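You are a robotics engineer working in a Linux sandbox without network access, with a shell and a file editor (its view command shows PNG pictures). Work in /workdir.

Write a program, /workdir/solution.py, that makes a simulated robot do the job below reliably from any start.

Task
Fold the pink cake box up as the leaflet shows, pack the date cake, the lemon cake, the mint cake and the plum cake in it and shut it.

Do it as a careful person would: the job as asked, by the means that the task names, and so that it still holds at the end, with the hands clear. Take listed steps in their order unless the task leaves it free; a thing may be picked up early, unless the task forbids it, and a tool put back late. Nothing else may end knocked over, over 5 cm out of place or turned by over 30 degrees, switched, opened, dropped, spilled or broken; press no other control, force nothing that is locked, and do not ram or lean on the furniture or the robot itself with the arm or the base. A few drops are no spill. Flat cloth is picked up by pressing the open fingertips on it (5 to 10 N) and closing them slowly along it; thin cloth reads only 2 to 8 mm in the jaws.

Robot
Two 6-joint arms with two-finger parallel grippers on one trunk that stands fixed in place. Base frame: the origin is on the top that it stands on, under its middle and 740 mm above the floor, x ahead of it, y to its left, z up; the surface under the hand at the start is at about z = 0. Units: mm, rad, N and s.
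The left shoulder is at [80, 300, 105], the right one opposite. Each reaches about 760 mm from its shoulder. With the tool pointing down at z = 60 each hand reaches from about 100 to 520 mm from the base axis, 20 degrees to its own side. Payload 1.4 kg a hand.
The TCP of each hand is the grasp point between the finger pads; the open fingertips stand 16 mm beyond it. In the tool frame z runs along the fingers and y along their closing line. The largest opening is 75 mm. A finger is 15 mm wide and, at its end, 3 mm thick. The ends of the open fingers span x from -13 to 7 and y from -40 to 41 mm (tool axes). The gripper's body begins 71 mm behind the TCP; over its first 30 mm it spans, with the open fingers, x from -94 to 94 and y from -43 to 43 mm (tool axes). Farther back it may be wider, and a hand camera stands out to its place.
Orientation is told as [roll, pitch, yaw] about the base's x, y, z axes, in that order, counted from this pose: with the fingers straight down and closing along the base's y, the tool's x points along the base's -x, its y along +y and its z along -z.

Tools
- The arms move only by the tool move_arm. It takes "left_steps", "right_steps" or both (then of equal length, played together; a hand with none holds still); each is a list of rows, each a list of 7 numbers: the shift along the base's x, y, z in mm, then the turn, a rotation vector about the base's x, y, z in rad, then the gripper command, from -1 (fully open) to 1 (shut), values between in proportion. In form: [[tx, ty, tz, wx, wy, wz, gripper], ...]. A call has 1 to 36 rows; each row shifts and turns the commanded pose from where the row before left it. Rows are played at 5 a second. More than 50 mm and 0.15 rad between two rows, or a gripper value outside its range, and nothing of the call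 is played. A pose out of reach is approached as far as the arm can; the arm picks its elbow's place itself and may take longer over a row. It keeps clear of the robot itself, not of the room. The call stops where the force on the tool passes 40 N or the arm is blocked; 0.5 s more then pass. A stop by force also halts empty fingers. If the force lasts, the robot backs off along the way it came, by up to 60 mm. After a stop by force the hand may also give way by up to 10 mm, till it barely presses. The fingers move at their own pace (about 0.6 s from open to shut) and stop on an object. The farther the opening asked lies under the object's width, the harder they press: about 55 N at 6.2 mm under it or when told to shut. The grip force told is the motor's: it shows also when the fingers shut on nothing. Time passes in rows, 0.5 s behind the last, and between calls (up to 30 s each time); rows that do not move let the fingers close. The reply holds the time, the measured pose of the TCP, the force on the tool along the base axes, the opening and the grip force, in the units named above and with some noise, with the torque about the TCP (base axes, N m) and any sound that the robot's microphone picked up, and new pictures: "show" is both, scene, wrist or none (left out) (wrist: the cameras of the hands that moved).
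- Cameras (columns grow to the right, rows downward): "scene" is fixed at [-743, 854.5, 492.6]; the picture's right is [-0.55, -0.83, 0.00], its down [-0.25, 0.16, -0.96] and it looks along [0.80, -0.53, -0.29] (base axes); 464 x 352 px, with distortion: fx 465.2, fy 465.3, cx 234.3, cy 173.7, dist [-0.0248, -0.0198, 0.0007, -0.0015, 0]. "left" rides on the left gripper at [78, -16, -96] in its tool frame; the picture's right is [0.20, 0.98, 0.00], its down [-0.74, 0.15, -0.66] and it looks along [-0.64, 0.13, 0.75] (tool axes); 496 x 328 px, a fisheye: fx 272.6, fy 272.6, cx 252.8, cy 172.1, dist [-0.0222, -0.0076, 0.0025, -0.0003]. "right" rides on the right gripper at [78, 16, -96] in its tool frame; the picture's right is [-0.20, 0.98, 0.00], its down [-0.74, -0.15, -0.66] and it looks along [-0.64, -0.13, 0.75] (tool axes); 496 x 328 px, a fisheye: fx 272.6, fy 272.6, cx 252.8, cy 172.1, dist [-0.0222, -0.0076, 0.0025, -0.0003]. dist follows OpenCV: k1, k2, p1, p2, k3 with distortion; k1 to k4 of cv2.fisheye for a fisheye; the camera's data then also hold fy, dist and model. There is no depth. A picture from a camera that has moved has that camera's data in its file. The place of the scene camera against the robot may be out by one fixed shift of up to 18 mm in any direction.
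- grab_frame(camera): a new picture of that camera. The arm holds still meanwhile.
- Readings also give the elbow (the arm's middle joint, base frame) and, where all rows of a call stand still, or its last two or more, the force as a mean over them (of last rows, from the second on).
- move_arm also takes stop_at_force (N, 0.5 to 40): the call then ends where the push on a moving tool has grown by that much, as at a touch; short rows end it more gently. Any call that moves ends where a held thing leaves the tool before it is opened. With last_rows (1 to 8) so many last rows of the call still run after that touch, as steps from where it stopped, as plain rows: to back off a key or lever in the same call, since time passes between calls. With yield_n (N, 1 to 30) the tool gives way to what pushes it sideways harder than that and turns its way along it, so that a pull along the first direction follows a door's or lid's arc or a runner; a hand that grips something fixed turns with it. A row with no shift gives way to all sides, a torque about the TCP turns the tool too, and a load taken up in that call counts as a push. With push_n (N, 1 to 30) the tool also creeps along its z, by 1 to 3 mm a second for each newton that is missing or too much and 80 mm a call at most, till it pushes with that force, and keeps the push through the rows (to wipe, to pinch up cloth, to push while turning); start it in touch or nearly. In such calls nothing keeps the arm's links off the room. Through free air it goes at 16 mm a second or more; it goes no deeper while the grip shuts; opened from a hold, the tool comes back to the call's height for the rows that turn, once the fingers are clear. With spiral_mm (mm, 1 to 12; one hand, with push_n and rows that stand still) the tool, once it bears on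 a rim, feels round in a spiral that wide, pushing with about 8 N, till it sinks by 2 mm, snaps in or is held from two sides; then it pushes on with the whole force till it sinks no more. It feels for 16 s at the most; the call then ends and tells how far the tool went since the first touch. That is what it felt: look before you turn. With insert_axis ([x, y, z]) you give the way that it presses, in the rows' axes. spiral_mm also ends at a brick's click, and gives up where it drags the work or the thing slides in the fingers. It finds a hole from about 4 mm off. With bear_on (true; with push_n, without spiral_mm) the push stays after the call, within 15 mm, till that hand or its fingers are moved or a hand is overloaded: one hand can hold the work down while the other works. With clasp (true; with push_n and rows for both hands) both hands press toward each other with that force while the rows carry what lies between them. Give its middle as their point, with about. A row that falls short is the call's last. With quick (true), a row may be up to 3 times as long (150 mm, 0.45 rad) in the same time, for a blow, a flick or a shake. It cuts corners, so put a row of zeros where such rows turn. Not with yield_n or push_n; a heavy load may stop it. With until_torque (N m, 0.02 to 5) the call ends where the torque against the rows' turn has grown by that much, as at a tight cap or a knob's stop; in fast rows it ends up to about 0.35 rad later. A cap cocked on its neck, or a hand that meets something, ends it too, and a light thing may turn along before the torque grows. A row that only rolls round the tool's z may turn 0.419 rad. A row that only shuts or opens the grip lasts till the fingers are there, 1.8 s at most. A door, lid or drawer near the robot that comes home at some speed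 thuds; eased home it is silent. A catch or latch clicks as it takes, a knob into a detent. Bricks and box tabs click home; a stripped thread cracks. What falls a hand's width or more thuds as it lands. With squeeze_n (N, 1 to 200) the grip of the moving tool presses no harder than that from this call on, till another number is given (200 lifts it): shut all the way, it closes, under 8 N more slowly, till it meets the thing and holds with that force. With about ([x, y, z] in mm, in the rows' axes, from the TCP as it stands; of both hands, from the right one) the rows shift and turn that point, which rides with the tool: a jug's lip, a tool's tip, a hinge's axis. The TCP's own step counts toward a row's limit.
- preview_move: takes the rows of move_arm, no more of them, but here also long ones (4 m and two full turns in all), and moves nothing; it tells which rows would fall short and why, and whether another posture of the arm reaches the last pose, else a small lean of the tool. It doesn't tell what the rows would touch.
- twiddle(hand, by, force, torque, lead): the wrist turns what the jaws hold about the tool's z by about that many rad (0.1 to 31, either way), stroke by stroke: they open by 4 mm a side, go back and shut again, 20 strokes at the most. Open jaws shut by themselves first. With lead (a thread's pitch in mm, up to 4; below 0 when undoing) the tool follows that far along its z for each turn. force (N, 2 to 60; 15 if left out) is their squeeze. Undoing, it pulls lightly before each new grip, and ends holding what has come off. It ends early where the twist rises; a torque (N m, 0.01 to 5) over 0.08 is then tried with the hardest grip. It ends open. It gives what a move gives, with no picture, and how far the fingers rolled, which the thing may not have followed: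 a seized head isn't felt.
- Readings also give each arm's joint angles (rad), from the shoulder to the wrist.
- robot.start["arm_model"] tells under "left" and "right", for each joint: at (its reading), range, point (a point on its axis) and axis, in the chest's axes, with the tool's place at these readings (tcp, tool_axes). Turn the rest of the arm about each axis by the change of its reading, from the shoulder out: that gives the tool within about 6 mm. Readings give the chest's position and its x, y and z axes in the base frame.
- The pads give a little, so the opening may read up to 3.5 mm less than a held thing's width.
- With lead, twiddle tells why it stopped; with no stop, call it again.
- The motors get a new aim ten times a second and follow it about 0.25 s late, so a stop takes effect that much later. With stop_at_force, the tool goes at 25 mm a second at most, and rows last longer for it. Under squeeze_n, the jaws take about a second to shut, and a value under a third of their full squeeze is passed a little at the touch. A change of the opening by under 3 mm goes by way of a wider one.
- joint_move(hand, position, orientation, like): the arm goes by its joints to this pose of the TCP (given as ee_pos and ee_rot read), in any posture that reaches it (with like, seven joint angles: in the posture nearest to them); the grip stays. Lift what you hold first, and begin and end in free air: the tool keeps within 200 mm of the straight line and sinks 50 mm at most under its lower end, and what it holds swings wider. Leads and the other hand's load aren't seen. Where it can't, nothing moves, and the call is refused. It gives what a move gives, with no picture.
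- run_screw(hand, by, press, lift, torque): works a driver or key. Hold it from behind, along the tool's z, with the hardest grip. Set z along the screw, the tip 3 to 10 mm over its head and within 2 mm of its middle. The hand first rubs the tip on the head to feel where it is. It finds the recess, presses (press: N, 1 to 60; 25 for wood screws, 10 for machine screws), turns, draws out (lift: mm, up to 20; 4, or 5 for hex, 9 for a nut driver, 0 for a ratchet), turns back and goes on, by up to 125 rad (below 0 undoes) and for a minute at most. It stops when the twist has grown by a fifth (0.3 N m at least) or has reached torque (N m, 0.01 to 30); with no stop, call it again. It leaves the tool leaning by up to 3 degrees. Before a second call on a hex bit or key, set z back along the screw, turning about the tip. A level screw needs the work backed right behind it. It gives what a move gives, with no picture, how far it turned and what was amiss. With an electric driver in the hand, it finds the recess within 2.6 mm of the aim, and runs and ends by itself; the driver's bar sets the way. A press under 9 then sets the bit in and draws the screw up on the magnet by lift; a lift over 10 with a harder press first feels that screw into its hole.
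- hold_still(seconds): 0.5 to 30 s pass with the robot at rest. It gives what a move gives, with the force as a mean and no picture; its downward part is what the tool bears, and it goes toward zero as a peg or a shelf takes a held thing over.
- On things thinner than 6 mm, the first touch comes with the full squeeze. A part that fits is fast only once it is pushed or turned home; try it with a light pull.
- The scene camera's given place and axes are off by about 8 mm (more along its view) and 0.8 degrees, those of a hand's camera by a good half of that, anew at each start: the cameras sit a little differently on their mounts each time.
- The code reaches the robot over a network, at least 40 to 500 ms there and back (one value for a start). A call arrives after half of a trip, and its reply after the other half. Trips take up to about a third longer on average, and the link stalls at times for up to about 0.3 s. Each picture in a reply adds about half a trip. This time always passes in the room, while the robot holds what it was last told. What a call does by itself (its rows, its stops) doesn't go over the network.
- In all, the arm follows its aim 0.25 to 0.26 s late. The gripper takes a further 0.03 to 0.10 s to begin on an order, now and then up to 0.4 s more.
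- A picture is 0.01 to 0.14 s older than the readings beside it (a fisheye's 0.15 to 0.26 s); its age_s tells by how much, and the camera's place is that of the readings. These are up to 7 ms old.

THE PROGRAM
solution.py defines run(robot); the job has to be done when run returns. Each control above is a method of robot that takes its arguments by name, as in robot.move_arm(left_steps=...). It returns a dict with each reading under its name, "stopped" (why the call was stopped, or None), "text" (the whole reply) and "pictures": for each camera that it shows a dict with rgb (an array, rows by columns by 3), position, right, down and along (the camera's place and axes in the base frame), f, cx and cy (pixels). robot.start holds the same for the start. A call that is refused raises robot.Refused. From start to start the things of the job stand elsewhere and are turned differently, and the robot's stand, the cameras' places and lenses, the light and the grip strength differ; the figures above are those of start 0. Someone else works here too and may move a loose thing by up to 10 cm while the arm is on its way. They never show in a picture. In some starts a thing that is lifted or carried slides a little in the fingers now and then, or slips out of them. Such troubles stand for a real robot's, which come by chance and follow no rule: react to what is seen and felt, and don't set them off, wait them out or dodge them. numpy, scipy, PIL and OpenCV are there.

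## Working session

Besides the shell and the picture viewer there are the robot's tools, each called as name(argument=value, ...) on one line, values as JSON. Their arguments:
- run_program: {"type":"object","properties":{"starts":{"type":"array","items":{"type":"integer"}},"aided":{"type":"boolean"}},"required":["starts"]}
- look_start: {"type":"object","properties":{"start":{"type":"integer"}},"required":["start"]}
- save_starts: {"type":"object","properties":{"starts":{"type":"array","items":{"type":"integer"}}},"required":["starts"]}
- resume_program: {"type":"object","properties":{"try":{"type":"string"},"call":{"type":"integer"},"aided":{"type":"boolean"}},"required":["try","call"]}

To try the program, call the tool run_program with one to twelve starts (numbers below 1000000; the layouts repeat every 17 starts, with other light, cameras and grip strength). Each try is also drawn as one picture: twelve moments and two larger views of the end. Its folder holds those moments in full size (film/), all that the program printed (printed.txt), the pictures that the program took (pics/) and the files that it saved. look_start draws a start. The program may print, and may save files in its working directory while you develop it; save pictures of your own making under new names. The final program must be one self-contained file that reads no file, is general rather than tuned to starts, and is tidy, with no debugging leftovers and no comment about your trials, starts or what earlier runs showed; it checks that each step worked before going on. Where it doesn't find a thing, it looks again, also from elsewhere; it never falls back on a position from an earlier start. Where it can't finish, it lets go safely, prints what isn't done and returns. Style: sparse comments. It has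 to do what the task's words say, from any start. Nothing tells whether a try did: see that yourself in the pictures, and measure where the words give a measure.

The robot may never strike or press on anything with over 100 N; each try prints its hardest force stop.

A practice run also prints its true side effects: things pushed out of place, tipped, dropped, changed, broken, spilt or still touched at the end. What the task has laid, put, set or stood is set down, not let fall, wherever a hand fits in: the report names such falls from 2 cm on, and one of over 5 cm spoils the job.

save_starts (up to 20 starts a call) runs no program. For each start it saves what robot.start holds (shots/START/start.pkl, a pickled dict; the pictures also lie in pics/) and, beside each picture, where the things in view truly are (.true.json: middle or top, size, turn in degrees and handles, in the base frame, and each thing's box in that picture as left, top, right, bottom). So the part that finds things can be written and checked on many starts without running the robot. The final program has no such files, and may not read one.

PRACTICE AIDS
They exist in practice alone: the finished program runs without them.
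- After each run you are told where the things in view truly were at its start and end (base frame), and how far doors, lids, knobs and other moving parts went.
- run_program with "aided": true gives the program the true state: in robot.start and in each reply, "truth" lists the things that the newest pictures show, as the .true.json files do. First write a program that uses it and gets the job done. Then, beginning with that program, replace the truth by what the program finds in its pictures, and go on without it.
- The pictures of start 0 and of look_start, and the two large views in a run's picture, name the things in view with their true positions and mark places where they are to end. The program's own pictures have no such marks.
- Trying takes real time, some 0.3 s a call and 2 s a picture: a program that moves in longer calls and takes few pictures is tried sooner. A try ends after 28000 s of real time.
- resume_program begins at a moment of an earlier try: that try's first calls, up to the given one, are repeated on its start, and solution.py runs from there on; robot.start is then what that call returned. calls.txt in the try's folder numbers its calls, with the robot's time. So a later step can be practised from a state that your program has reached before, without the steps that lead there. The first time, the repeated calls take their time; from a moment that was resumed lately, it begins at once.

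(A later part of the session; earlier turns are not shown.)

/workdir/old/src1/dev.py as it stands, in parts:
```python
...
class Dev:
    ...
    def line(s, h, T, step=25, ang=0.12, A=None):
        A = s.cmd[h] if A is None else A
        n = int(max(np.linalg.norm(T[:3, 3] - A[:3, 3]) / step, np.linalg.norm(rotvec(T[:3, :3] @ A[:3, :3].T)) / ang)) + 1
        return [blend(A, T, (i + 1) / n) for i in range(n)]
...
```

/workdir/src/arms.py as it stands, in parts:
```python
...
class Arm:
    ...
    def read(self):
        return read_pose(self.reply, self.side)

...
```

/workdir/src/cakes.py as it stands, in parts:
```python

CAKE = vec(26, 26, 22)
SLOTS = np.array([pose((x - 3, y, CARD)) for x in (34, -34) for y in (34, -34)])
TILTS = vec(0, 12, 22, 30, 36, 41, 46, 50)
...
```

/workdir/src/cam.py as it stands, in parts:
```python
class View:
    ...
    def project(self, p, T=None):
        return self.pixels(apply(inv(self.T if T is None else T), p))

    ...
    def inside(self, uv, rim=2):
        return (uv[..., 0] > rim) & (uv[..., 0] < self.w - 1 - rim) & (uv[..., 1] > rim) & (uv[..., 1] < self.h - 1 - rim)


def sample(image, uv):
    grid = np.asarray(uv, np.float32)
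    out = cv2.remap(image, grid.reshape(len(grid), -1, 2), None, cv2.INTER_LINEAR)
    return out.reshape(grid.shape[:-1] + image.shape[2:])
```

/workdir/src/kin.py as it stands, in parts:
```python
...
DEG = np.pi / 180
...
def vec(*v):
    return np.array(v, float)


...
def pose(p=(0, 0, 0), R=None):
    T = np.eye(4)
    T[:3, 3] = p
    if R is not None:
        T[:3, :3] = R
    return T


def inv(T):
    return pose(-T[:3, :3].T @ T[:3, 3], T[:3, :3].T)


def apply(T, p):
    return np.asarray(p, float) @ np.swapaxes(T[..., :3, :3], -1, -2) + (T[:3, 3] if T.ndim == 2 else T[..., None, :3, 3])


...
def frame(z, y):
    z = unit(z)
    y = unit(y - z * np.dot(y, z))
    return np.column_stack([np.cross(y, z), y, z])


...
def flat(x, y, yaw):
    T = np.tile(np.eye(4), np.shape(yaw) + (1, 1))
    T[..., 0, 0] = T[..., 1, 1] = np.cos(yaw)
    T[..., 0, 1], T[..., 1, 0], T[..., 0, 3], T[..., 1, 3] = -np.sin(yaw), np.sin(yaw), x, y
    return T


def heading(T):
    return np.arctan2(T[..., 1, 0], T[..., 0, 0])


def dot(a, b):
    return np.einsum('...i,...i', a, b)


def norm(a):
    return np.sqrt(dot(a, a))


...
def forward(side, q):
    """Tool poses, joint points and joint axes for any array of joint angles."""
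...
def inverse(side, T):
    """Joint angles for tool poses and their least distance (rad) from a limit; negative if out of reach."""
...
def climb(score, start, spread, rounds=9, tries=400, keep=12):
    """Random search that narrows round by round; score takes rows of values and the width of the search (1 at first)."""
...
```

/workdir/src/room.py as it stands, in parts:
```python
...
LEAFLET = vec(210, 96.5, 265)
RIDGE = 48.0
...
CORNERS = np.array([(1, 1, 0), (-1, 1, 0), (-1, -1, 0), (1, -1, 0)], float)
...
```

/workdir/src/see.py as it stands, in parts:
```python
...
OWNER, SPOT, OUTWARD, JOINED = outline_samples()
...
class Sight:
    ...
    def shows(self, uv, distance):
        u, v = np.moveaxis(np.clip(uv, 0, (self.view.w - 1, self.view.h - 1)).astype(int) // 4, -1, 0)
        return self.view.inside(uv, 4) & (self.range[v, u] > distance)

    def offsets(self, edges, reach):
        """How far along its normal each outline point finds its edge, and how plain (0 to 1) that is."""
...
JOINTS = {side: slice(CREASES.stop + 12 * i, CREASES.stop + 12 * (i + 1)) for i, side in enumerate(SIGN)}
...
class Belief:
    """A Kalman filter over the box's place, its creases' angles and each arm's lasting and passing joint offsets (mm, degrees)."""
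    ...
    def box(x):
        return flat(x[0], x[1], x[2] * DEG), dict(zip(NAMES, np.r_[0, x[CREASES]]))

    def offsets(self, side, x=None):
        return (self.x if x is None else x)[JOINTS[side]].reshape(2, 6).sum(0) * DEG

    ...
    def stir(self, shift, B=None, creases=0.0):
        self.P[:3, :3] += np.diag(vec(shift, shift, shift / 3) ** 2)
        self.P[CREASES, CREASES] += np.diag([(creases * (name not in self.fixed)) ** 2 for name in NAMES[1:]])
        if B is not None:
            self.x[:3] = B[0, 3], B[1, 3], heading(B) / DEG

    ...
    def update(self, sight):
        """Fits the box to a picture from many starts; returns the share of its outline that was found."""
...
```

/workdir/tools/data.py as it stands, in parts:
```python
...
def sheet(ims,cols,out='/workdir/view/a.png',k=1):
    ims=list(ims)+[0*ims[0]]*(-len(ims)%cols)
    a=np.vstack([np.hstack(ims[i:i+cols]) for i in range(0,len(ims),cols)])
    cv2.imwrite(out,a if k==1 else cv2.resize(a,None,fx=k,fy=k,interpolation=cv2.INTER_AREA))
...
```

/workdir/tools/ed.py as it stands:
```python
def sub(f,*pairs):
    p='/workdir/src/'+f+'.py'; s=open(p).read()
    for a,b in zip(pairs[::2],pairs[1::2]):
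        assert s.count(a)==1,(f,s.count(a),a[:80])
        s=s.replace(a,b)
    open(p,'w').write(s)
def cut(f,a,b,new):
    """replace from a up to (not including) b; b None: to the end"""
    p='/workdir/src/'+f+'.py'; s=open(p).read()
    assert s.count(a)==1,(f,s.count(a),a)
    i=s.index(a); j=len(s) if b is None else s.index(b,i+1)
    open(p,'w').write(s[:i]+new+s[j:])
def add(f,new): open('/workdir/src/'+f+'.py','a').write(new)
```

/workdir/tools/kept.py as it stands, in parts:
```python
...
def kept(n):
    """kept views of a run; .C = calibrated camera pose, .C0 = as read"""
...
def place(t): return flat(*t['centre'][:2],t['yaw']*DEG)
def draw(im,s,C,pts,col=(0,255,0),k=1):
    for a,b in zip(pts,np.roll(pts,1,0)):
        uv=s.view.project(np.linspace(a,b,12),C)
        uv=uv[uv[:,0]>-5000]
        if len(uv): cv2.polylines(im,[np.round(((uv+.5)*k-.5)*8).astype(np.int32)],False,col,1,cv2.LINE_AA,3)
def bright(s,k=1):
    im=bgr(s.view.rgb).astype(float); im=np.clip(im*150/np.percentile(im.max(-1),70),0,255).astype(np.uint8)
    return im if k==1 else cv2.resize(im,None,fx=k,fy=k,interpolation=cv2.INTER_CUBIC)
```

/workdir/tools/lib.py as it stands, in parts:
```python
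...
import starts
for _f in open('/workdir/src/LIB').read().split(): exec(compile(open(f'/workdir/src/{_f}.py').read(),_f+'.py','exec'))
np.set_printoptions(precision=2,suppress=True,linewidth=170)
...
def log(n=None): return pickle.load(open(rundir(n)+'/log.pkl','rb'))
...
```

View /workdir/view/a.png

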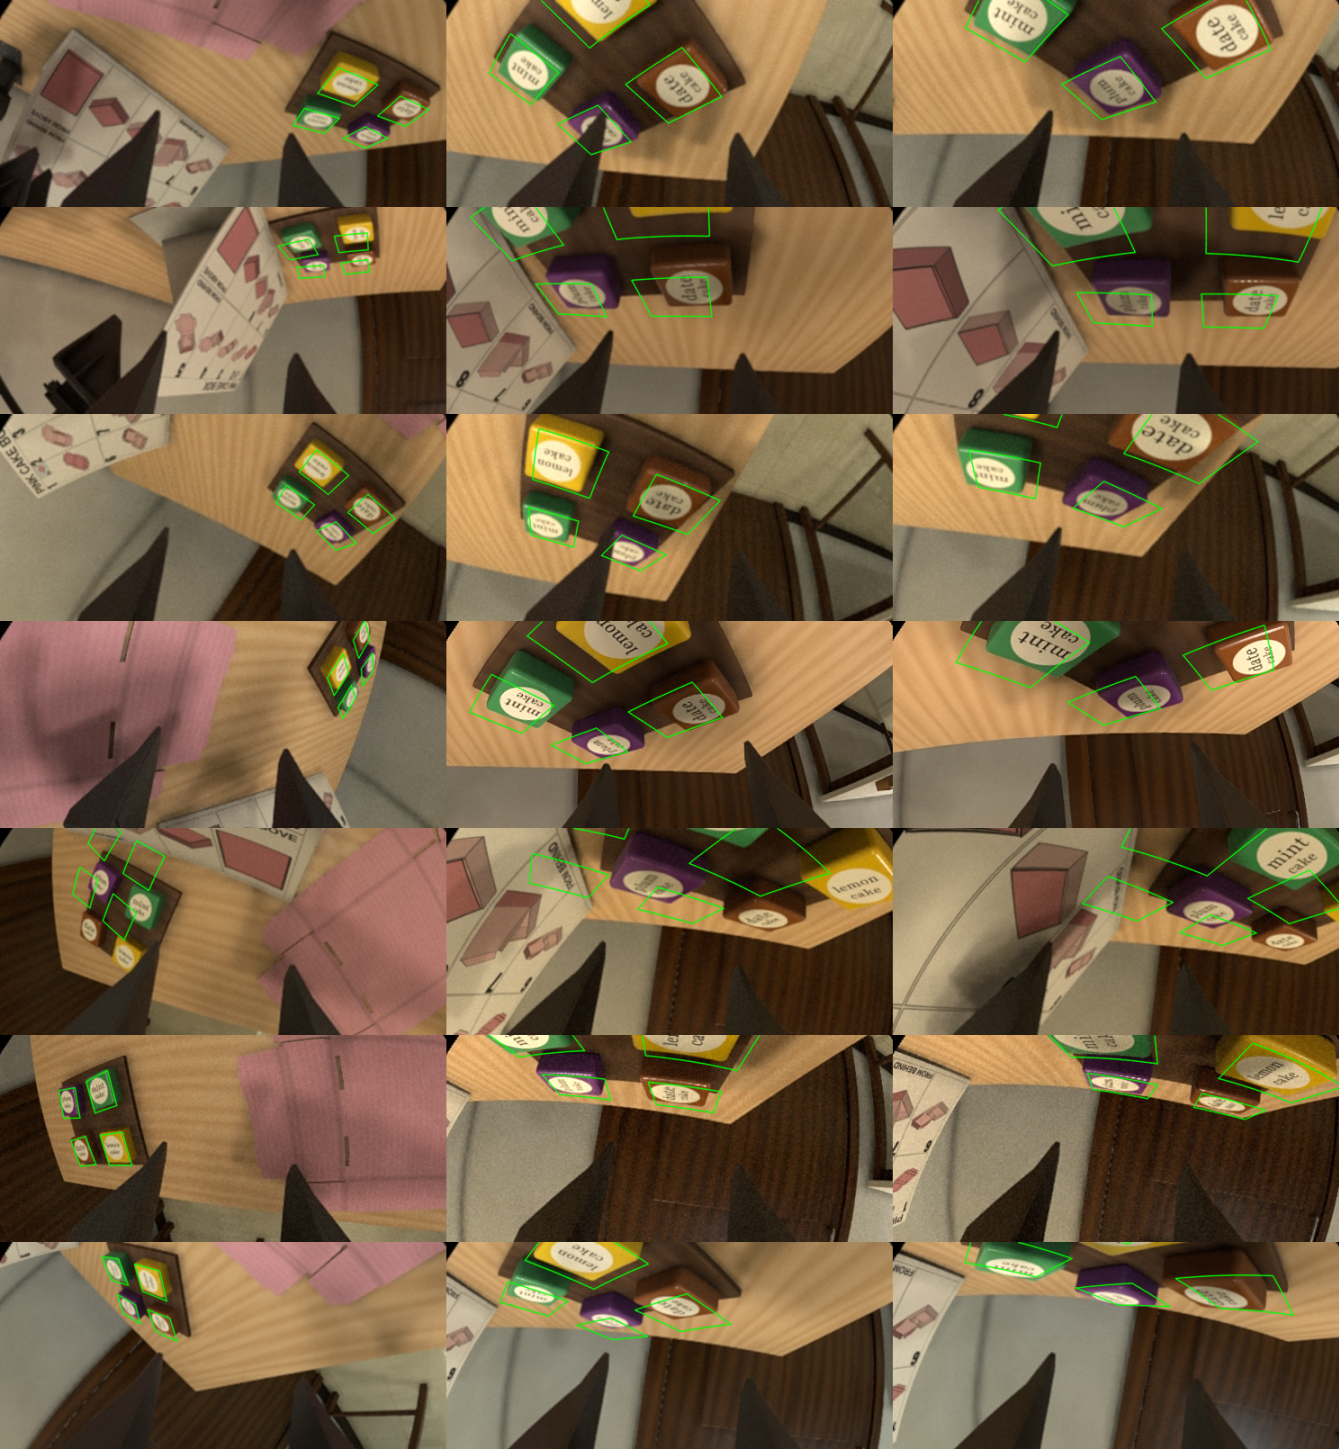

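```bash
cd /workdir && cat > /tmp/b.py <<'E'
exec(open('/workdir/tools/kept.py').read())
ims=[]
def chroma(s): l=np.log(s.rgb+6); return np.stack([l[...,0]-l[...,1],l[...,1]-l[...,2],l.mean(-1)],-1)
g=np.stack(np.meshgrid(np.arange(-1,1,.012),np.arange(-1,1,.012),[0]),-1).reshape(-1,3)
for st in (17,19,21,11,12,13,14,15,16,20):
  K=kept((109,st)); side='right' if st in(13,20) else 'left'; o=[]
  for s in K[:10]:
    if s.side!=side: continue
    uv=s.view.project(apply(place(s.things['pink cake box']),g[::7]*70),s.C); ok=s.shows(uv,500)
    if ok.mean()>.3: o.append(np.median(sample(chroma(s),uv[ok]),0))
  print(st,*o); ref=np.mean(o,0)
  im=np.full((400,400,3),200,np.uint8)
  for s in K:
    if s.side!=side or 'cake board' not in s.things or (s.tag!='high' and st in(19,11,20)): continue
    uv=s.view.project(apply(place(s.things['cake board']),g*110+20*Z),s.C); uv=uv[s.shows(uv,300)][::3]
    if not len(uv): continue
    c=sample(chroma(s),uv)-ref; col=sample(bright(s),uv); p=np.clip((c[:,:2]*(140,-140)+(240,280)).astype(int),0,399); im[p[:,1],p[:,0]]=col
  for k in np.arange(-1.5,2,.5): cv2.line(im,(int(240+140*k),0),(int(240+140*k),400),(0,0,0) if k==0 else (150,150,150)); cv2.line(im,(0,int(280-140*k)),(400,int(280-140*k)),(0,0,0) if k==0 else (150,150,150))
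  ims.append(im)
sheet(ims,5,k=0.8)
E
python3 /tmp/b.py
```

```text
17 [0.36 0.04 4.83] [0.36 0.03 4.82] [0.36 0.03 4.85]
19 [0.39 0.07 4.75] [0.39 0.07 4.67] [0.38 0.07 4.7 ]
21 [0.39 0.06 4.78] [0.39 0.06 4.79] [0.4  0.06 4.68]
11 [0.39 0.09 4.86] [0.4  0.09 4.74] [0.39 0.09 4.79]
12 [0.37 0.07 4.88] [0.38 0.07 4.8 ] [0.37 0.07 4.84]
13 [0.39 0.03 4.88] [0.4  0.03 4.86] [0.39 0.03 4.89]
14 [0.38 0.1  4.89] [0.4  0.11 4.63] [0.38 0.1  4.89]
15 [0.39 0.06 4.67] [0.39 0.06 4.57] [0.39 0.06 4.61]
16 [0.34 0.01 4.89] [0.35 0.01 4.74] [0.34 0.01 4.85]
20 [0.38 0.06 5.04]
```

View /workdir/view/a.png

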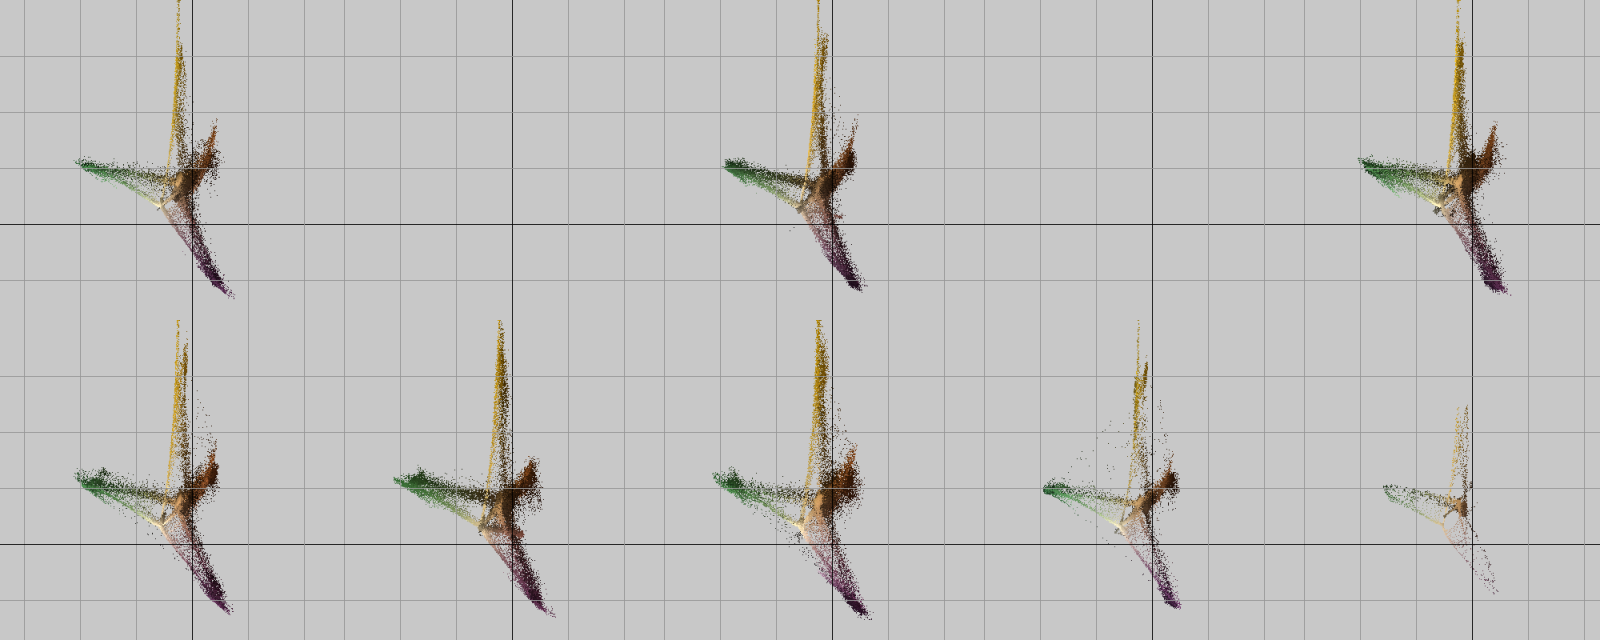

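```bash
cd /workdir && cat > src/find.py <<'E'


CAKE = vec(26, 26, 22)
# log(red / green), log(green / blue)
NEUTRAL, FLAVOURS = vec(0.25, 0.35), {'date': vec(0.57, 0.7), 'lemon': vec(0.27, 1.3), 'mint': vec(-0.45, 0.56), 'plum': vec(0.57, -0.4)}


def likeness(sight, name):
    """For each pixel, how much (0 to 1) it looks like the named thing."""
    light = np.log(sight.rgb + 6)
    if name == 'board':
        level = (np.percentile(light[..., 0], 80) - 0.3 - light[..., 0]) / 0.6
    elif name in FLAVOURS:
        a, b = FLAVOURS[name] - NEUTRAL
        u, v = np.moveaxis(light[..., :2] - light[..., 1:] - NEUTRAL, -1, 0)
        level = (a * u + b * v - 1.5 * np.abs(a * v - b * u)) / (a * a + b * b)
    else:
        level = sight.pink / 0.3
    return np.clip(level, 0, 1).astype(np.float32)


def ring(n):
    return flat(0, 0, np.arange(n) * 2 * np.pi / n)[:, :3, 0]


def square(half, alongs):
    return np.array([(half * n + along * np.cross(Z, n), n) for n in ring(4) for along in alongs])


def leaflet_marks():
    face = frame(np.cross(X, (0, LEAFLET[1] + RIDGE, LEAFLET[2])), Z)
    marks = [((x, y, 0) + n * (30, 20, 0), n) for x in range(-160, 161, 80) for y in (66, 197) for n in ring(6) if (x, y) != (160, 66)]
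    return np.vstack([marks, square(37, (-20, 20)) + [(160, 66, 0), (0, 0, 0)]]) @ face.T - [LEAFLET * Y, 0 * Y]


def cake_marks(radius=4):
    """The label's rim, then the rounded edges, which count only where they are seen side-on."""
    marks, core = [(21 * n + CAKE * Z, -n) for n in ring(16)], CAKE - radius
    for n, a in product(ring(4), (0, 30, 60)):
        side, c, s = np.cross(Z, n), np.cos(a * DEG), np.sin(a * DEG)
        edges = [(core[0] * n + along * side + z * Z, normal) for along in (-15, 0, 15) for z, normal in ((core[2], c * Z + s * n), (radius, c * n - s * Z))]
        marks += [(p + radius * normal, normal) for p, normal in edges + [(core[0] * (n + side) + z * Z, c * n + s * side) for z in (7, 15)]]
    return np.array(marks), np.arange(len(marks)) >= 16


# name: points on its outlines with their outward directions, which of them lie on rounded edges, how far (mm) to either side to compare
PATTERNS = {'box': (np.stack([SPOT, OUTWARD], 1)[JOINED < 0][::4], False, (5, 40)), 'leaflet': (leaflet_marks(), False, (9, 20)),
            'board': (square(85, range(-60, 61, 30)) + [5 * Z, 0 * Z], False, (4, 14)), **dict.fromkeys(FLAVOURS, (*cake_marks(), (1.8, 7)))}


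def standing(x):
    """Poses from rows of x, y, z, heading."""
    T = flat(x[..., 0], x[..., 1], x[..., 3])
    T[..., 2, 3] = x[..., 2]
    return T


def seeds(middle, reach, step, turns):
    span = np.arange(-reach, reach + 1, step)
    return np.array([(x, y, 0, turn * DEG) for x in span for y in span if np.hypot(x, y) <= reach for turn in turns]) + (*middle, 0)


def locate(name, sights, belief, places, spread):
    """Searches pictures for a thing round the given places; returns its pose and how much of its outline (0 to 1) each one shows."""
    marks, rounded, reaches = PATTERNS[name]
    shots = [(sight, forward(sight.side, sight.q + belief.offsets(sight.side))[0] @ sight.seat, likeness(sight, name)) for sight in sights]

    def shares(x, width):
        T = standing(x)
        p, normals = apply(T, marks[:, 0]), marks[:, 1] @ np.swapaxes(T[:, :3, :3], 1, 2)
        for sight, C, image in shots:
            rays, share = p - C[:3, 3], np.zeros(len(x))
            near = sight.view.inside(sight.view.project(p.mean(1), C), -60)
            if near.any():
                distance = norm(rays[near])
                weight = np.clip(1 - rounded * np.abs(dot(rays[near], normals[near])) / distance * 2, 0, 1)
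                inner, outer = (sight.view.project(p[near] + s * np.interp(width, (0, 1), reaches) * normals[near], C) for s in (-1, 1))
                seen = sight.shows(inner, distance) & sight.shows(outer, distance)
                share[near] = dot(seen * weight, sample(image, inner) - sample(image, outer) - 0.1) / weight.sum(-1)
            yield share

    scores = np.concatenate([sum(shares(part, 1)) for part in np.array_split(places, len(places) // 3000 + 1)])
    x = climb(lambda x, width: sum(shares(x, width)), places[np.argsort(-scores)[:40]], spread, 7, 600, 30)[0]
    return standing(x), np.ravel(list(shares(x[None], 0.2)))
E
python3 - <<'E'
exec(open('/workdir/tools/ed.py').read())
sub('cakes',"CAKE = vec(26, 26, 22)\n","")
open('/workdir/src/LIB','w').write('kin cam box arms room see find plan ways cakes hands job\n')
E
cat > /tmp/b.py <<'E'
exec(open('/workdir/tools/kept.py').read())
np.set_printoptions(precision=2,formatter={'float':lambda x:'%.2f'%x})
def err(T,U,m=360): D=inv(U)@T; return '(%.0f,%.0f,%.0f,%.0f)'%(*(T[:3,3]-U[:3,3]),(heading(D)/DEG+m/2)%m-m/2)
for st in (17,19,21,11,12,13,14,15,16,20):
  K=kept((109,st))[:10]; t=K[9].things; Bt=place(t['pink cake box'])@flat(0,0,-np.pi/2); t0=time.time()
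  B,sh=locate('box',K,Belief(),seeds((200,0,0),560,40,range(0,360,12)),(20,20,0,.1)); t1=time.time()
  o=[]
  for Bk in B,B@flat(-151.5,0,np.pi):
    b=Belief(); b.stir(0,Bk); o.append((np.array([b.update(K[k]) for k in np.argsort(-sh) if sh[k]>0.08]),b))
  t2=time.time()
  print(st,'box',err(B,Bt),np.sort(sh)[::-1][:5],o[0][0],o[1][0])
  b=max(o,key=lambda x:x[0].sum())[1]
  T,sh=locate('leaflet',K,b,seeds((300,0,0),750,25,range(0,360,10)),(15,15,0,.08)); t3=time.time()
  print('   ',err(b.box(b.x)[0],Bt),'leaflet',err(T,place(t['cake box leaflet'])),np.sort(sh)[::-1][:4],end=' ')
  T,sh=locate('board',K,b,seeds((300,0,0),750,20,range(0,90,15)),(10,10,0,.1)); print('board',err(T,place(t['cake board']),90),np.sort(sh)[::-1][:3]); t4=time.time()
  for n in FLAVOURS:
    C,sh=locate(n,K,b,seeds((300,0,9),750,10,(0,45)),(6,6,0,.3)); print('    ',n,err(C,pose(9*Z)@place(t[n+' cake']),90),np.sort(sh)[::-1][:2],end='')
  print(np.diff([t0,t1,t2,t3,t4,time.time()]).round().astype(int))
E
time python3 /tmp/b.py
```

```text
17 box (1,-10,0,-1) [0.32 0.24 0.14 0.10 0.05] [0.88 0.90 0.84 0.86] [0.48 0.36 0.44 0.34]
    (-5,7,0,1) leaflet (4,6,0,1) [0.35 0.22 0.17 0.14] board (-13,9,0,-2) [0.37 0.31 0.14]
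     date (-5,16,0,-2) [0.11 0.09]     lemon (-6,15,0,-2) [0.26 0.24]     mint (-5,17,0,0) [0.25 0.16]     plum (-4,19,0,-1) [0.26 0.19][ 2  7  7  1 20]
19 box (27,15,0,0) [0.32 0.23 0.03 0.00 0.00] [0.91 0.86] [0.57 0.50]
    (15,2,0,-1) leaflet (-173,6,0,1) [0.22 0.17 0.01 0.01] Traceback (most recent call last):
  File "/tmp/b.py", line 15, in <module>
    T,sh=locate('board',K,b,seeds((300,0,0),750,20,range(0,90,15)),(10,10,0,.1)); print('board',err(T,place(t['cake board']),90),np.sort(sh)[::-1][:3]); t4=time.time()
                                                                                                            ~^^^^^^^^^^^^^^
KeyError: 'cake board'

real	0m51.628s
user	0m49.548s
sys	0m3.114s
```

```bash
cd /workdir && cat > /tmp/b.py <<'E'
exec(open('/workdir/tools/kept.py').read())
np.set_printoptions(precision=2,formatter={'float':lambda x:'%.2f'%x})
def err(T,U,m=360): D=inv(U)@T; return '(%.0f,%.0f,%.0f)'%(*(T[:2,3]-U[:2,3]),(heading(D)/DEG+m/2)%m-m/2)
for st in map(int,sys.argv[1:]):
  K=kept((109,st))[:10]; t=K[9].things; Bt=place(t['pink cake box'])@flat(0,0,-np.pi/2); t0=time.time()
  B,sh=locate('box',K,Belief(),seeds((200,0,0),560,40,range(0,360,12)),(20,20,0,.1)); t1=time.time()
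  o=[]
  for Bk in B,B@flat(-151.5,0,np.pi):
    b=Belief(); b.stir(0,Bk); o.append((np.array([b.update(K[k]) for k in np.argsort(-sh)]),b))
  t2=time.time()
  print(st,'box',err(B,Bt),np.sort(sh)[::-1][:3],o[0][0],o[1][0][:3])
  b=max(o,key=lambda x:x[0].sum())[1]
  T,sh=locate('leaflet',K,b,seeds((300,0,0),750,30,range(0,360,10)),(15,15,0,.08)); e=err(T,place(t['cake box leaflet']))
  T,sh=locate('leaflet',K,b,seeds(T[:3,3],260,10,heading(T)/DEG+vec(-4,0,4)),(8,8,0,.04)); t3=time.time()
  print('   ',err(b.box(b.x)[0],Bt),'leaflet',e,err(T,place(t['cake box leaflet'])),np.sort(sh)[::-1][:3],end=' ')
  Bd=place(t['lemon cake']); Bd[:2,3]=np.mean([t[n+' cake']['centre'][:2] for n in FLAVOURS],0)
  T,sh=locate('board',K,b,seeds((300,0,0),750,20,range(0,90,15)),(10,10,0,.1)); print('board',err(T,Bd,90),np.sort(sh)[::-1][:3]); t4=time.time()
  for n in FLAVOURS:
    C,sh=locate(n,K,b,seeds(T[:3,3]+9*Z,200,10,(0,45)),(6,6,0,.3)); print('   ',n,err(C,place(t[n+' cake']),90),np.sort(sh)[::-1][:2],end='')
  print(np.diff([t0,t1,t2,t3,t4,time.time()]).round().astype(int))
E
export OMP_NUM_THREADS=1 OPENBLAS_NUM_THREADS=1; python3 /tmp/b.py 19 21 11 12 > /tmp/o1 2>&1 & python3 /tmp/b.py 13 14 15 16 20 > /tmp/o2 2>&1; wait; cat /tmp/o1 /tmp/o2
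```

```text
19 box (27,15,0) [0.32 0.23 0.03] [0.91 0.86 0.67 0.00 0.00 0.00 0.00 0.89 0.90 0.87] [0.57 0.50 0.53]
    (-4,3,0) leaflet (-0,-2,1) (-0,-2,1) [0.32 0.28 0.27] board (-9,4,1) [0.57 0.37 0.24]
    date (-7,4,2) [0.23 0.17]    lemon (-4,4,-1) [0.32 0.31]    mint (-7,5,2) [0.37 0.30]    plum (-6,2,-1) [0.30 0.29][2 8 6 1 4]
21 box (36,-2,-0) [0.30 0.22 0.00] [0.91 0.85 0.00 0.00 0.00 0.00 0.55 0.89 0.74 0.87] [0.46 0.33 0.17]
    (-11,4,2) leaflet (-0,13,2) (0,13,2) [0.35 0.32 0.17] board (-12,20,2) [0.47 0.19 0.15]
    date (-8,17,-1) [0.14 0.13]    lemon (-10,16,1) [0.34 0.20]    mint (-8,16,2) [0.23 0.22]    plum (-9,20,5) [0.28 0.24][ 2 10  6  1  4]
11 box (10,23,-5) [0.36 0.29 0.28] [0.91 0.91 0.88 0.85 0.61 0.00 0.00 0.00 0.00 0.90] [0.49 0.45 0.54]
    (-12,-1,-0) leaflet (-12,-4,1) (-12,-4,1) [0.37 0.27 0.25] board (-17,-1,-0) [0.54 0.48 0.37]
    date (-18,0,-1) [0.16 0.15]    lemon (-16,-1,-3) [0.37 0.26]    mint (-15,-1,0) [0.55 0.44]    plum (-16,-1,-0) [0.44 0.34][ 2 11  6  1  5]
12 box (6,8,1) [0.29 0.23 0.15] [0.89 0.87 0.87 0.88 0.60 0.39 0.45 0.00 0.00 0.90] [0.52 0.56 0.63]
    (-0,-2,0) leaflet (2,-3,1) (2,-3,1) [0.33 0.31 0.19] board (-5,-2,-1) [0.51 0.33 0.27]
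    date (-4,-2,1) [0.21 0.16]    lemon (-2,-1,-2) [0.28 0.28]    mint (-6,0,-1) [0.37 0.26]    plum (-6,-1,1) [0.31 0.20][ 2 10  7  1  5]
13 box (-11,-2,-0) [0.20 0.14 0.14] [0.91 0.86 0.87 0.92 0.81 0.00 0.00 0.00 0.85 0.85] [0.33 0.49 0.42]
    (-1,5,2) leaflet (11,1,1) (12,-3,1) [0.37 0.19 0.10] board (10,19,2) [0.52 0.39 0.26]
    date (6,17,5) [0.42 0.30]    lemon (7,14,-4) [0.52 0.10]    mint (8,16,-1) [0.45 0.44]    plum (7,19,3) [0.43 0.41][ 2 11  6  1  4]
14 box (1,3,1) [0.45 0.19 0.19] [0.92 0.91 0.83 0.87 0.88 0.67 0.53 0.00 0.00 0.00] [0.47 0.27 0.55]
    (-4,0,-0) leaflet (-0,-4,-1) (0,-4,-1) [0.35 0.31 0.26] board (-6,3,-0) [0.64 0.46 0.24]
    date (-6,2,2) [0.17 0.15]    lemon (-5,1,2) [0.45 0.35]    mint (-4,2,1) [0.42 0.41]    plum (-4,3,0) [0.30 0.29][ 2 11  6  1  4]
15 box (-1,-2,1) [0.36 0.30 0.24] [0.92 0.90 0.89 0.86 0.89 0.77 0.00 0.00 0.00 0.00] [0.64 0.55 0.38]
    (1,-1,-1) leaflet (-3,-20,-1) (-3,-20,-1) [0.40 0.37 0.34] board (-13,-11,-4) [0.45 0.35 0.34]
    date (-14,-12,-32) [0.07 0.05]    lemon (-1,-10,-7) [0.31 0.29]    mint (-9,-11,-3) [0.31 0.30]    plum (-14,-13,-5) [0.23 0.21][2 6 6 1 5]
16 box (-29,-9,-6) [0.27 0.21 0.03] [0.91 0.85 0.89 0.00 0.00 0.00 0.73 0.89 0.89 0.59] [0.64 0.37 0.36]
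    (16,-7,-1) leaflet (23,-13,-0) (23,-14,-0) [0.31 0.25 0.12] board (14,-12,-1) [0.46 0.40 0.13]
    date (18,-9,-2) [0.09 0.07]    lemon (20,-10,-15) [0.17 0.14]    mint (16,-9,-0) [0.25 0.19]    plum (14,-10,9) [0.15 0.13][2 6 7 1 4]
20 box (1,-28,-0) [0.27 0.17 0.14] [0.92 0.86 0.82 0.78 0.84 0.00 0.00 0.00 0.00 0.50] [0.39 0.54 0.55]
    (-4,6,1) leaflet (2,3,0) (2,3,0) [0.30 0.24 0.22] board (-2,11,1) [0.58 0.38 0.22]
    date (4,5,5) [0.07 0.05]    lemon (-2,8,-1) [0.26 0.17]    mint (-1,10,3) [0.27 0.17]    plum (-2,9,2) [0.36 0.22][ 2 12  6  1  4]
```

```bash
cd /workdir && cat > /tmp/b.py <<'E'
exec(open('/workdir/tools/kept.py').read())
def err(T,U,m=360): D=inv(U)@T; return '(%3.0f,%3.0f,%3.0f,%3.0f)'%(*(T[:3,3]-U[:3,3]),(heading(D)/DEG+m/2)%m-m/2)
ims=[]
for st in map(int,sys.argv[1:]):
  K=kept((109,st))
  for s in K[10:]:
    if s.tag=='leaflet': continue
    b=Belief(); b.x[JOINTS[s.side]][:6]=(inverse(s.side,s.C@inv(s.seat))[0]-s.q)/DEG; o=[]; im=bright(s)
    for n in FLAVOURS:
      U=pose(9*Z)@place(s.things[n+' cake']); vis=s.shows(s.view.project(apply(U,PATTERNS[n][0][:,0]),s.C),200).mean()
      C,sh=locate(n,[s],b,seeds(U[:3,3]+(30,40,0),200,10,(0,45)),(6,6,3,.3)); o.append('%s v%.1f %.2f %s'%(n[0],vis,sh[0],err(C,U,90)))
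      if sh[0]>.1: draw(im,s,s.C,apply(C,CORNERS*25+21*Z)); draw(im,s,s.C,apply(C,CORNERS*25+Z),(255,255,0)); draw(im,s,s.C,apply(C,ring(16)*21+22*Z),(0,0,255))
    print(st,s.tag[:4],*o,sep=' | ')
    if s.tag in('date','mint'): ims.append(im[:170])
sheet(ims,3,k=1.1)
E
time python3 /tmp/b.py 17 12 13 15 16
```

```text
17 | boar | d v1.0 0.30 (-15,  5,  5, 10) | l v1.0 0.68 (-13,  8,  7,  2) | m v1.0 0.51 ( -6,  7,  2,  2) | p v1.0 0.39 ( -1,  7, -4,  4)
17 | boar | d v1.0 0.06 ( -4,  6, -6, -1) | l v1.0 0.45 (-17, -3,  7,  0) | m v1.0 0.44 ( -8,  6,  1, -0) | p v1.0 0.26 (-10,  7, -0, -3)
17 | date | d v1.0 0.47 ( -3,  5, -0,  2) | l v0.4 0.26 (  3,  3, -9, -8) | m v1.0 0.70 (  0,  6, -1,  1) | p v0.6 0.41 ( -0,  8, -3, -1)
17 | lemo | d v0.7 0.18 ( -6,  3,  0,  7) | l v1.0 0.79 ( -5,  4,  1,  1) | m v0.5 0.38 ( -7,  5,  4,  2) | p v1.0 0.54 ( -4,  6, -0, -1)
17 | mint | d v1.0 0.46 ( -4,  2, -2,  3) | l v0.6 0.33 ( -4,  1, -1,  1) | m v1.0 0.77 ( -2,  2, -2,  2) | p v0.7 0.46 ( -4,  4, -2,  2)
17 | plum | d v0.8 0.34 ( -1,  5, -4, -1) | l v0.0 0.00 (-22,149, -3, 31) | m v0.6 0.46 (  1,  2, -3, -4) | p v1.0 0.68 ( -3,  5, -1,  2)
12 | boar | d v1.0 0.41 (-10,-11,  6, -4) | l v1.0 0.67 (-13, -9,  9, -2) | m v1.0 0.57 ( -9,-10,  3, -2) | p v1.0 0.48 (-14,-11,  6,  5)
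12 | boar | d v1.0 0.10 ( -6,-22, -7,  1) | l v1.0 0.41 (-12,-24,  3, -1) | m v1.0 0.39 ( -1,-12,-11, -8) | p v1.0 0.26 ( -9,-20, -7, -7)
12 | date | d v1.0 0.49 ( -4, -8,  1,  2) | l v1.0 0.66 ( -5, -6,  3, -0) | m v1.0 0.62 ( -2, -8, -0, -0) | p v0.7 0.32 ( -3, -8, -1, -2)
12 | lemo | d v0.9 0.45 ( -3,-10, -1, -1) | l v1.0 0.80 ( -7,-10,  3, -0) | m v1.0 0.47 ( -3,-11, -1, -4) | p v0.5 0.32 ( -4,-10, -1,  4)
12 | mint | d v1.0 0.47 ( -2,-10, -1, -1) | l v0.4 0.26 ( -4,-11,  2,  1) | m v1.0 0.70 ( -2,-12, -1, -1) | p v1.0 0.54 ( -2,-10, -1,  0)
12 | plum | d v0.7 0.37 ( -1,-10, -1, -1) | l v0.0 0.00 (-43,178,  0,-20) | m v1.0 0.64 ( -2,-12, -0, -1) | p v1.0 0.58 ( -3,-11, -0,  1)
13 | boar | d v0.9 0.15 ( 16,  2, -4,  7) | l v1.0 0.38 (  6, 12,  6,  3) | m v1.0 0.26 (  8, 13,  8,  7) | p v1.0 0.30 ( 25, -4, -4, -3)
13 | boar | d v1.0 0.33 ( -5, 18, -1,  6) | l v1.0 0.69 ( -2, 15,  0,  3) | m v1.0 0.58 (  8, 13, -6, -1) | p v1.0 0.46 (  9, 16, -7,  3)
13 | date | d v1.0 0.54 (  9, 14, -4,  4) | l v0.6 0.38 (  7, 12, -2, -1) | m v1.0 0.76 (  9, 11, -2,  2) | p v1.0 0.64 (  9, 14, -2,  2)
13 | mint | d v1.0 0.42 (  6, 16, -1,  2) | l v0.9 0.68 (  9, 14, -2,  0) | m v1.0 0.67 ( 11, 13, -2,  2) | p v0.5 0.30 (  8, 18,  0, -1)
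13 | plum | d v0.9 0.40 (  9, 18, -3,  3) | l v0.0 0.00 (  3,181, -3,-31) | m v0.7 0.43 ( 10, 14, -2,  3) | p v1.0 0.64 ( 10, 18, -2,  2)
15 | boar | d v1.0 0.34 ( -9, -8,  8,  7) | l v1.0 0.70 ( -5, -6,  8, -1) | m v1.0 0.71 ( -0, -4,  4, -0) | p v1.0 0.53 ( -3, -4,  5,  1)
15 | boar | d v1.0 0.18 ( -4, -6, -4,  4) | l v1.0 0.46 (-12,-11,  4,  4) | m v1.0 0.54 ( -3, -4, -2, -0) | p v1.0 0.30 ( -6, -5, -2, -2)
15 | date | d v1.0 0.38 ( -3, -8, -1, -1) | l v0.3 0.24 ( -2, -6, -1, -7) | m v0.3 0.17 (  7,-14, -5, -3) | p v1.0 0.44 ( -3, -8, -1, -1)
15 | lemo | d v1.0 0.29 ( -0, -8, -0, -0) | l v1.0 0.70 ( -4, -7,  2, -1) | m v1.0 0.61 (  0, -7, -0, -3) | p v0.4 0.15 ( 15,-11, -7, 32)
15 | mint | d v0.9 0.27 ( -8, -8,  0,  2) | l v1.0 0.69 ( -2, -5, -1, -2) | m v1.0 0.65 ( -1, -5, -1, -2) | p v1.0 0.45 ( -0, -7, -1, -2)
15 | plum | d v1.0 0.28 ( -1, -5, -2,  2) | l v0.8 0.45 ( -0, -2, -2, -2) | m v0.3 0.14 ( -5, -4,  1, -3) | p v1.0 0.36 ( -5, -5, -0, -2)
16 | boar | d v1.0 0.19 (  9, -6, -6, -2) | l v1.0 0.47 ( -3, -3,  4,  2) | m v1.0 0.37 ( 10, -6, -4, -0) | p v1.0 0.28 ( 24,-10,-14, -1)
16 | boar | d v0.8 0.06 (  6,-24,  3, -3) | l v0.6 0.34 ( -3,-27,  9, -5) | m v1.0 0.39 (  8,-18,  0, -3) | p v1.0 0.21 (  6,-22,  1, -4)
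16 | date | d v1.0 0.22 (  7, -8, -9,  4) | l v0.5 0.32 ( 11, -7,-10,  1) | m v1.0 0.46 (  9, -7,-11, -1) | p v1.0 0.33 ( -2, -4, -9, 12)
16 | lemo | d v1.0 0.28 ( 19, -7, -4,  3) | l v1.0 0.63 ( 15, -7,  0,  1) | m v1.0 0.46 ( 17, -8, -1, -1) | p v1.0 0.40 ( 24, -9, -6,  2)
16 | mint | d v1.0 0.19 ( 20, -7, -3, 21) | l v1.0 0.61 ( 14, -8,  1, -1) | m v1.0 0.46 ( 16, -8,  0,  2) | p v1.0 0.35 ( 25, -8, -4,  1)
16 | plum | d v0.9 0.24 ( 22, -9, -2,  8) | l v0.0 0.00 ( -8,-93,  2, 15) | m v0.5 0.31 ( 18, -8,  0, -0) | p v1.0 0.46 ( 21,-10, -3, -1)
real	0m17.512s
user	0m16.616s
sys	0m1.229s
```

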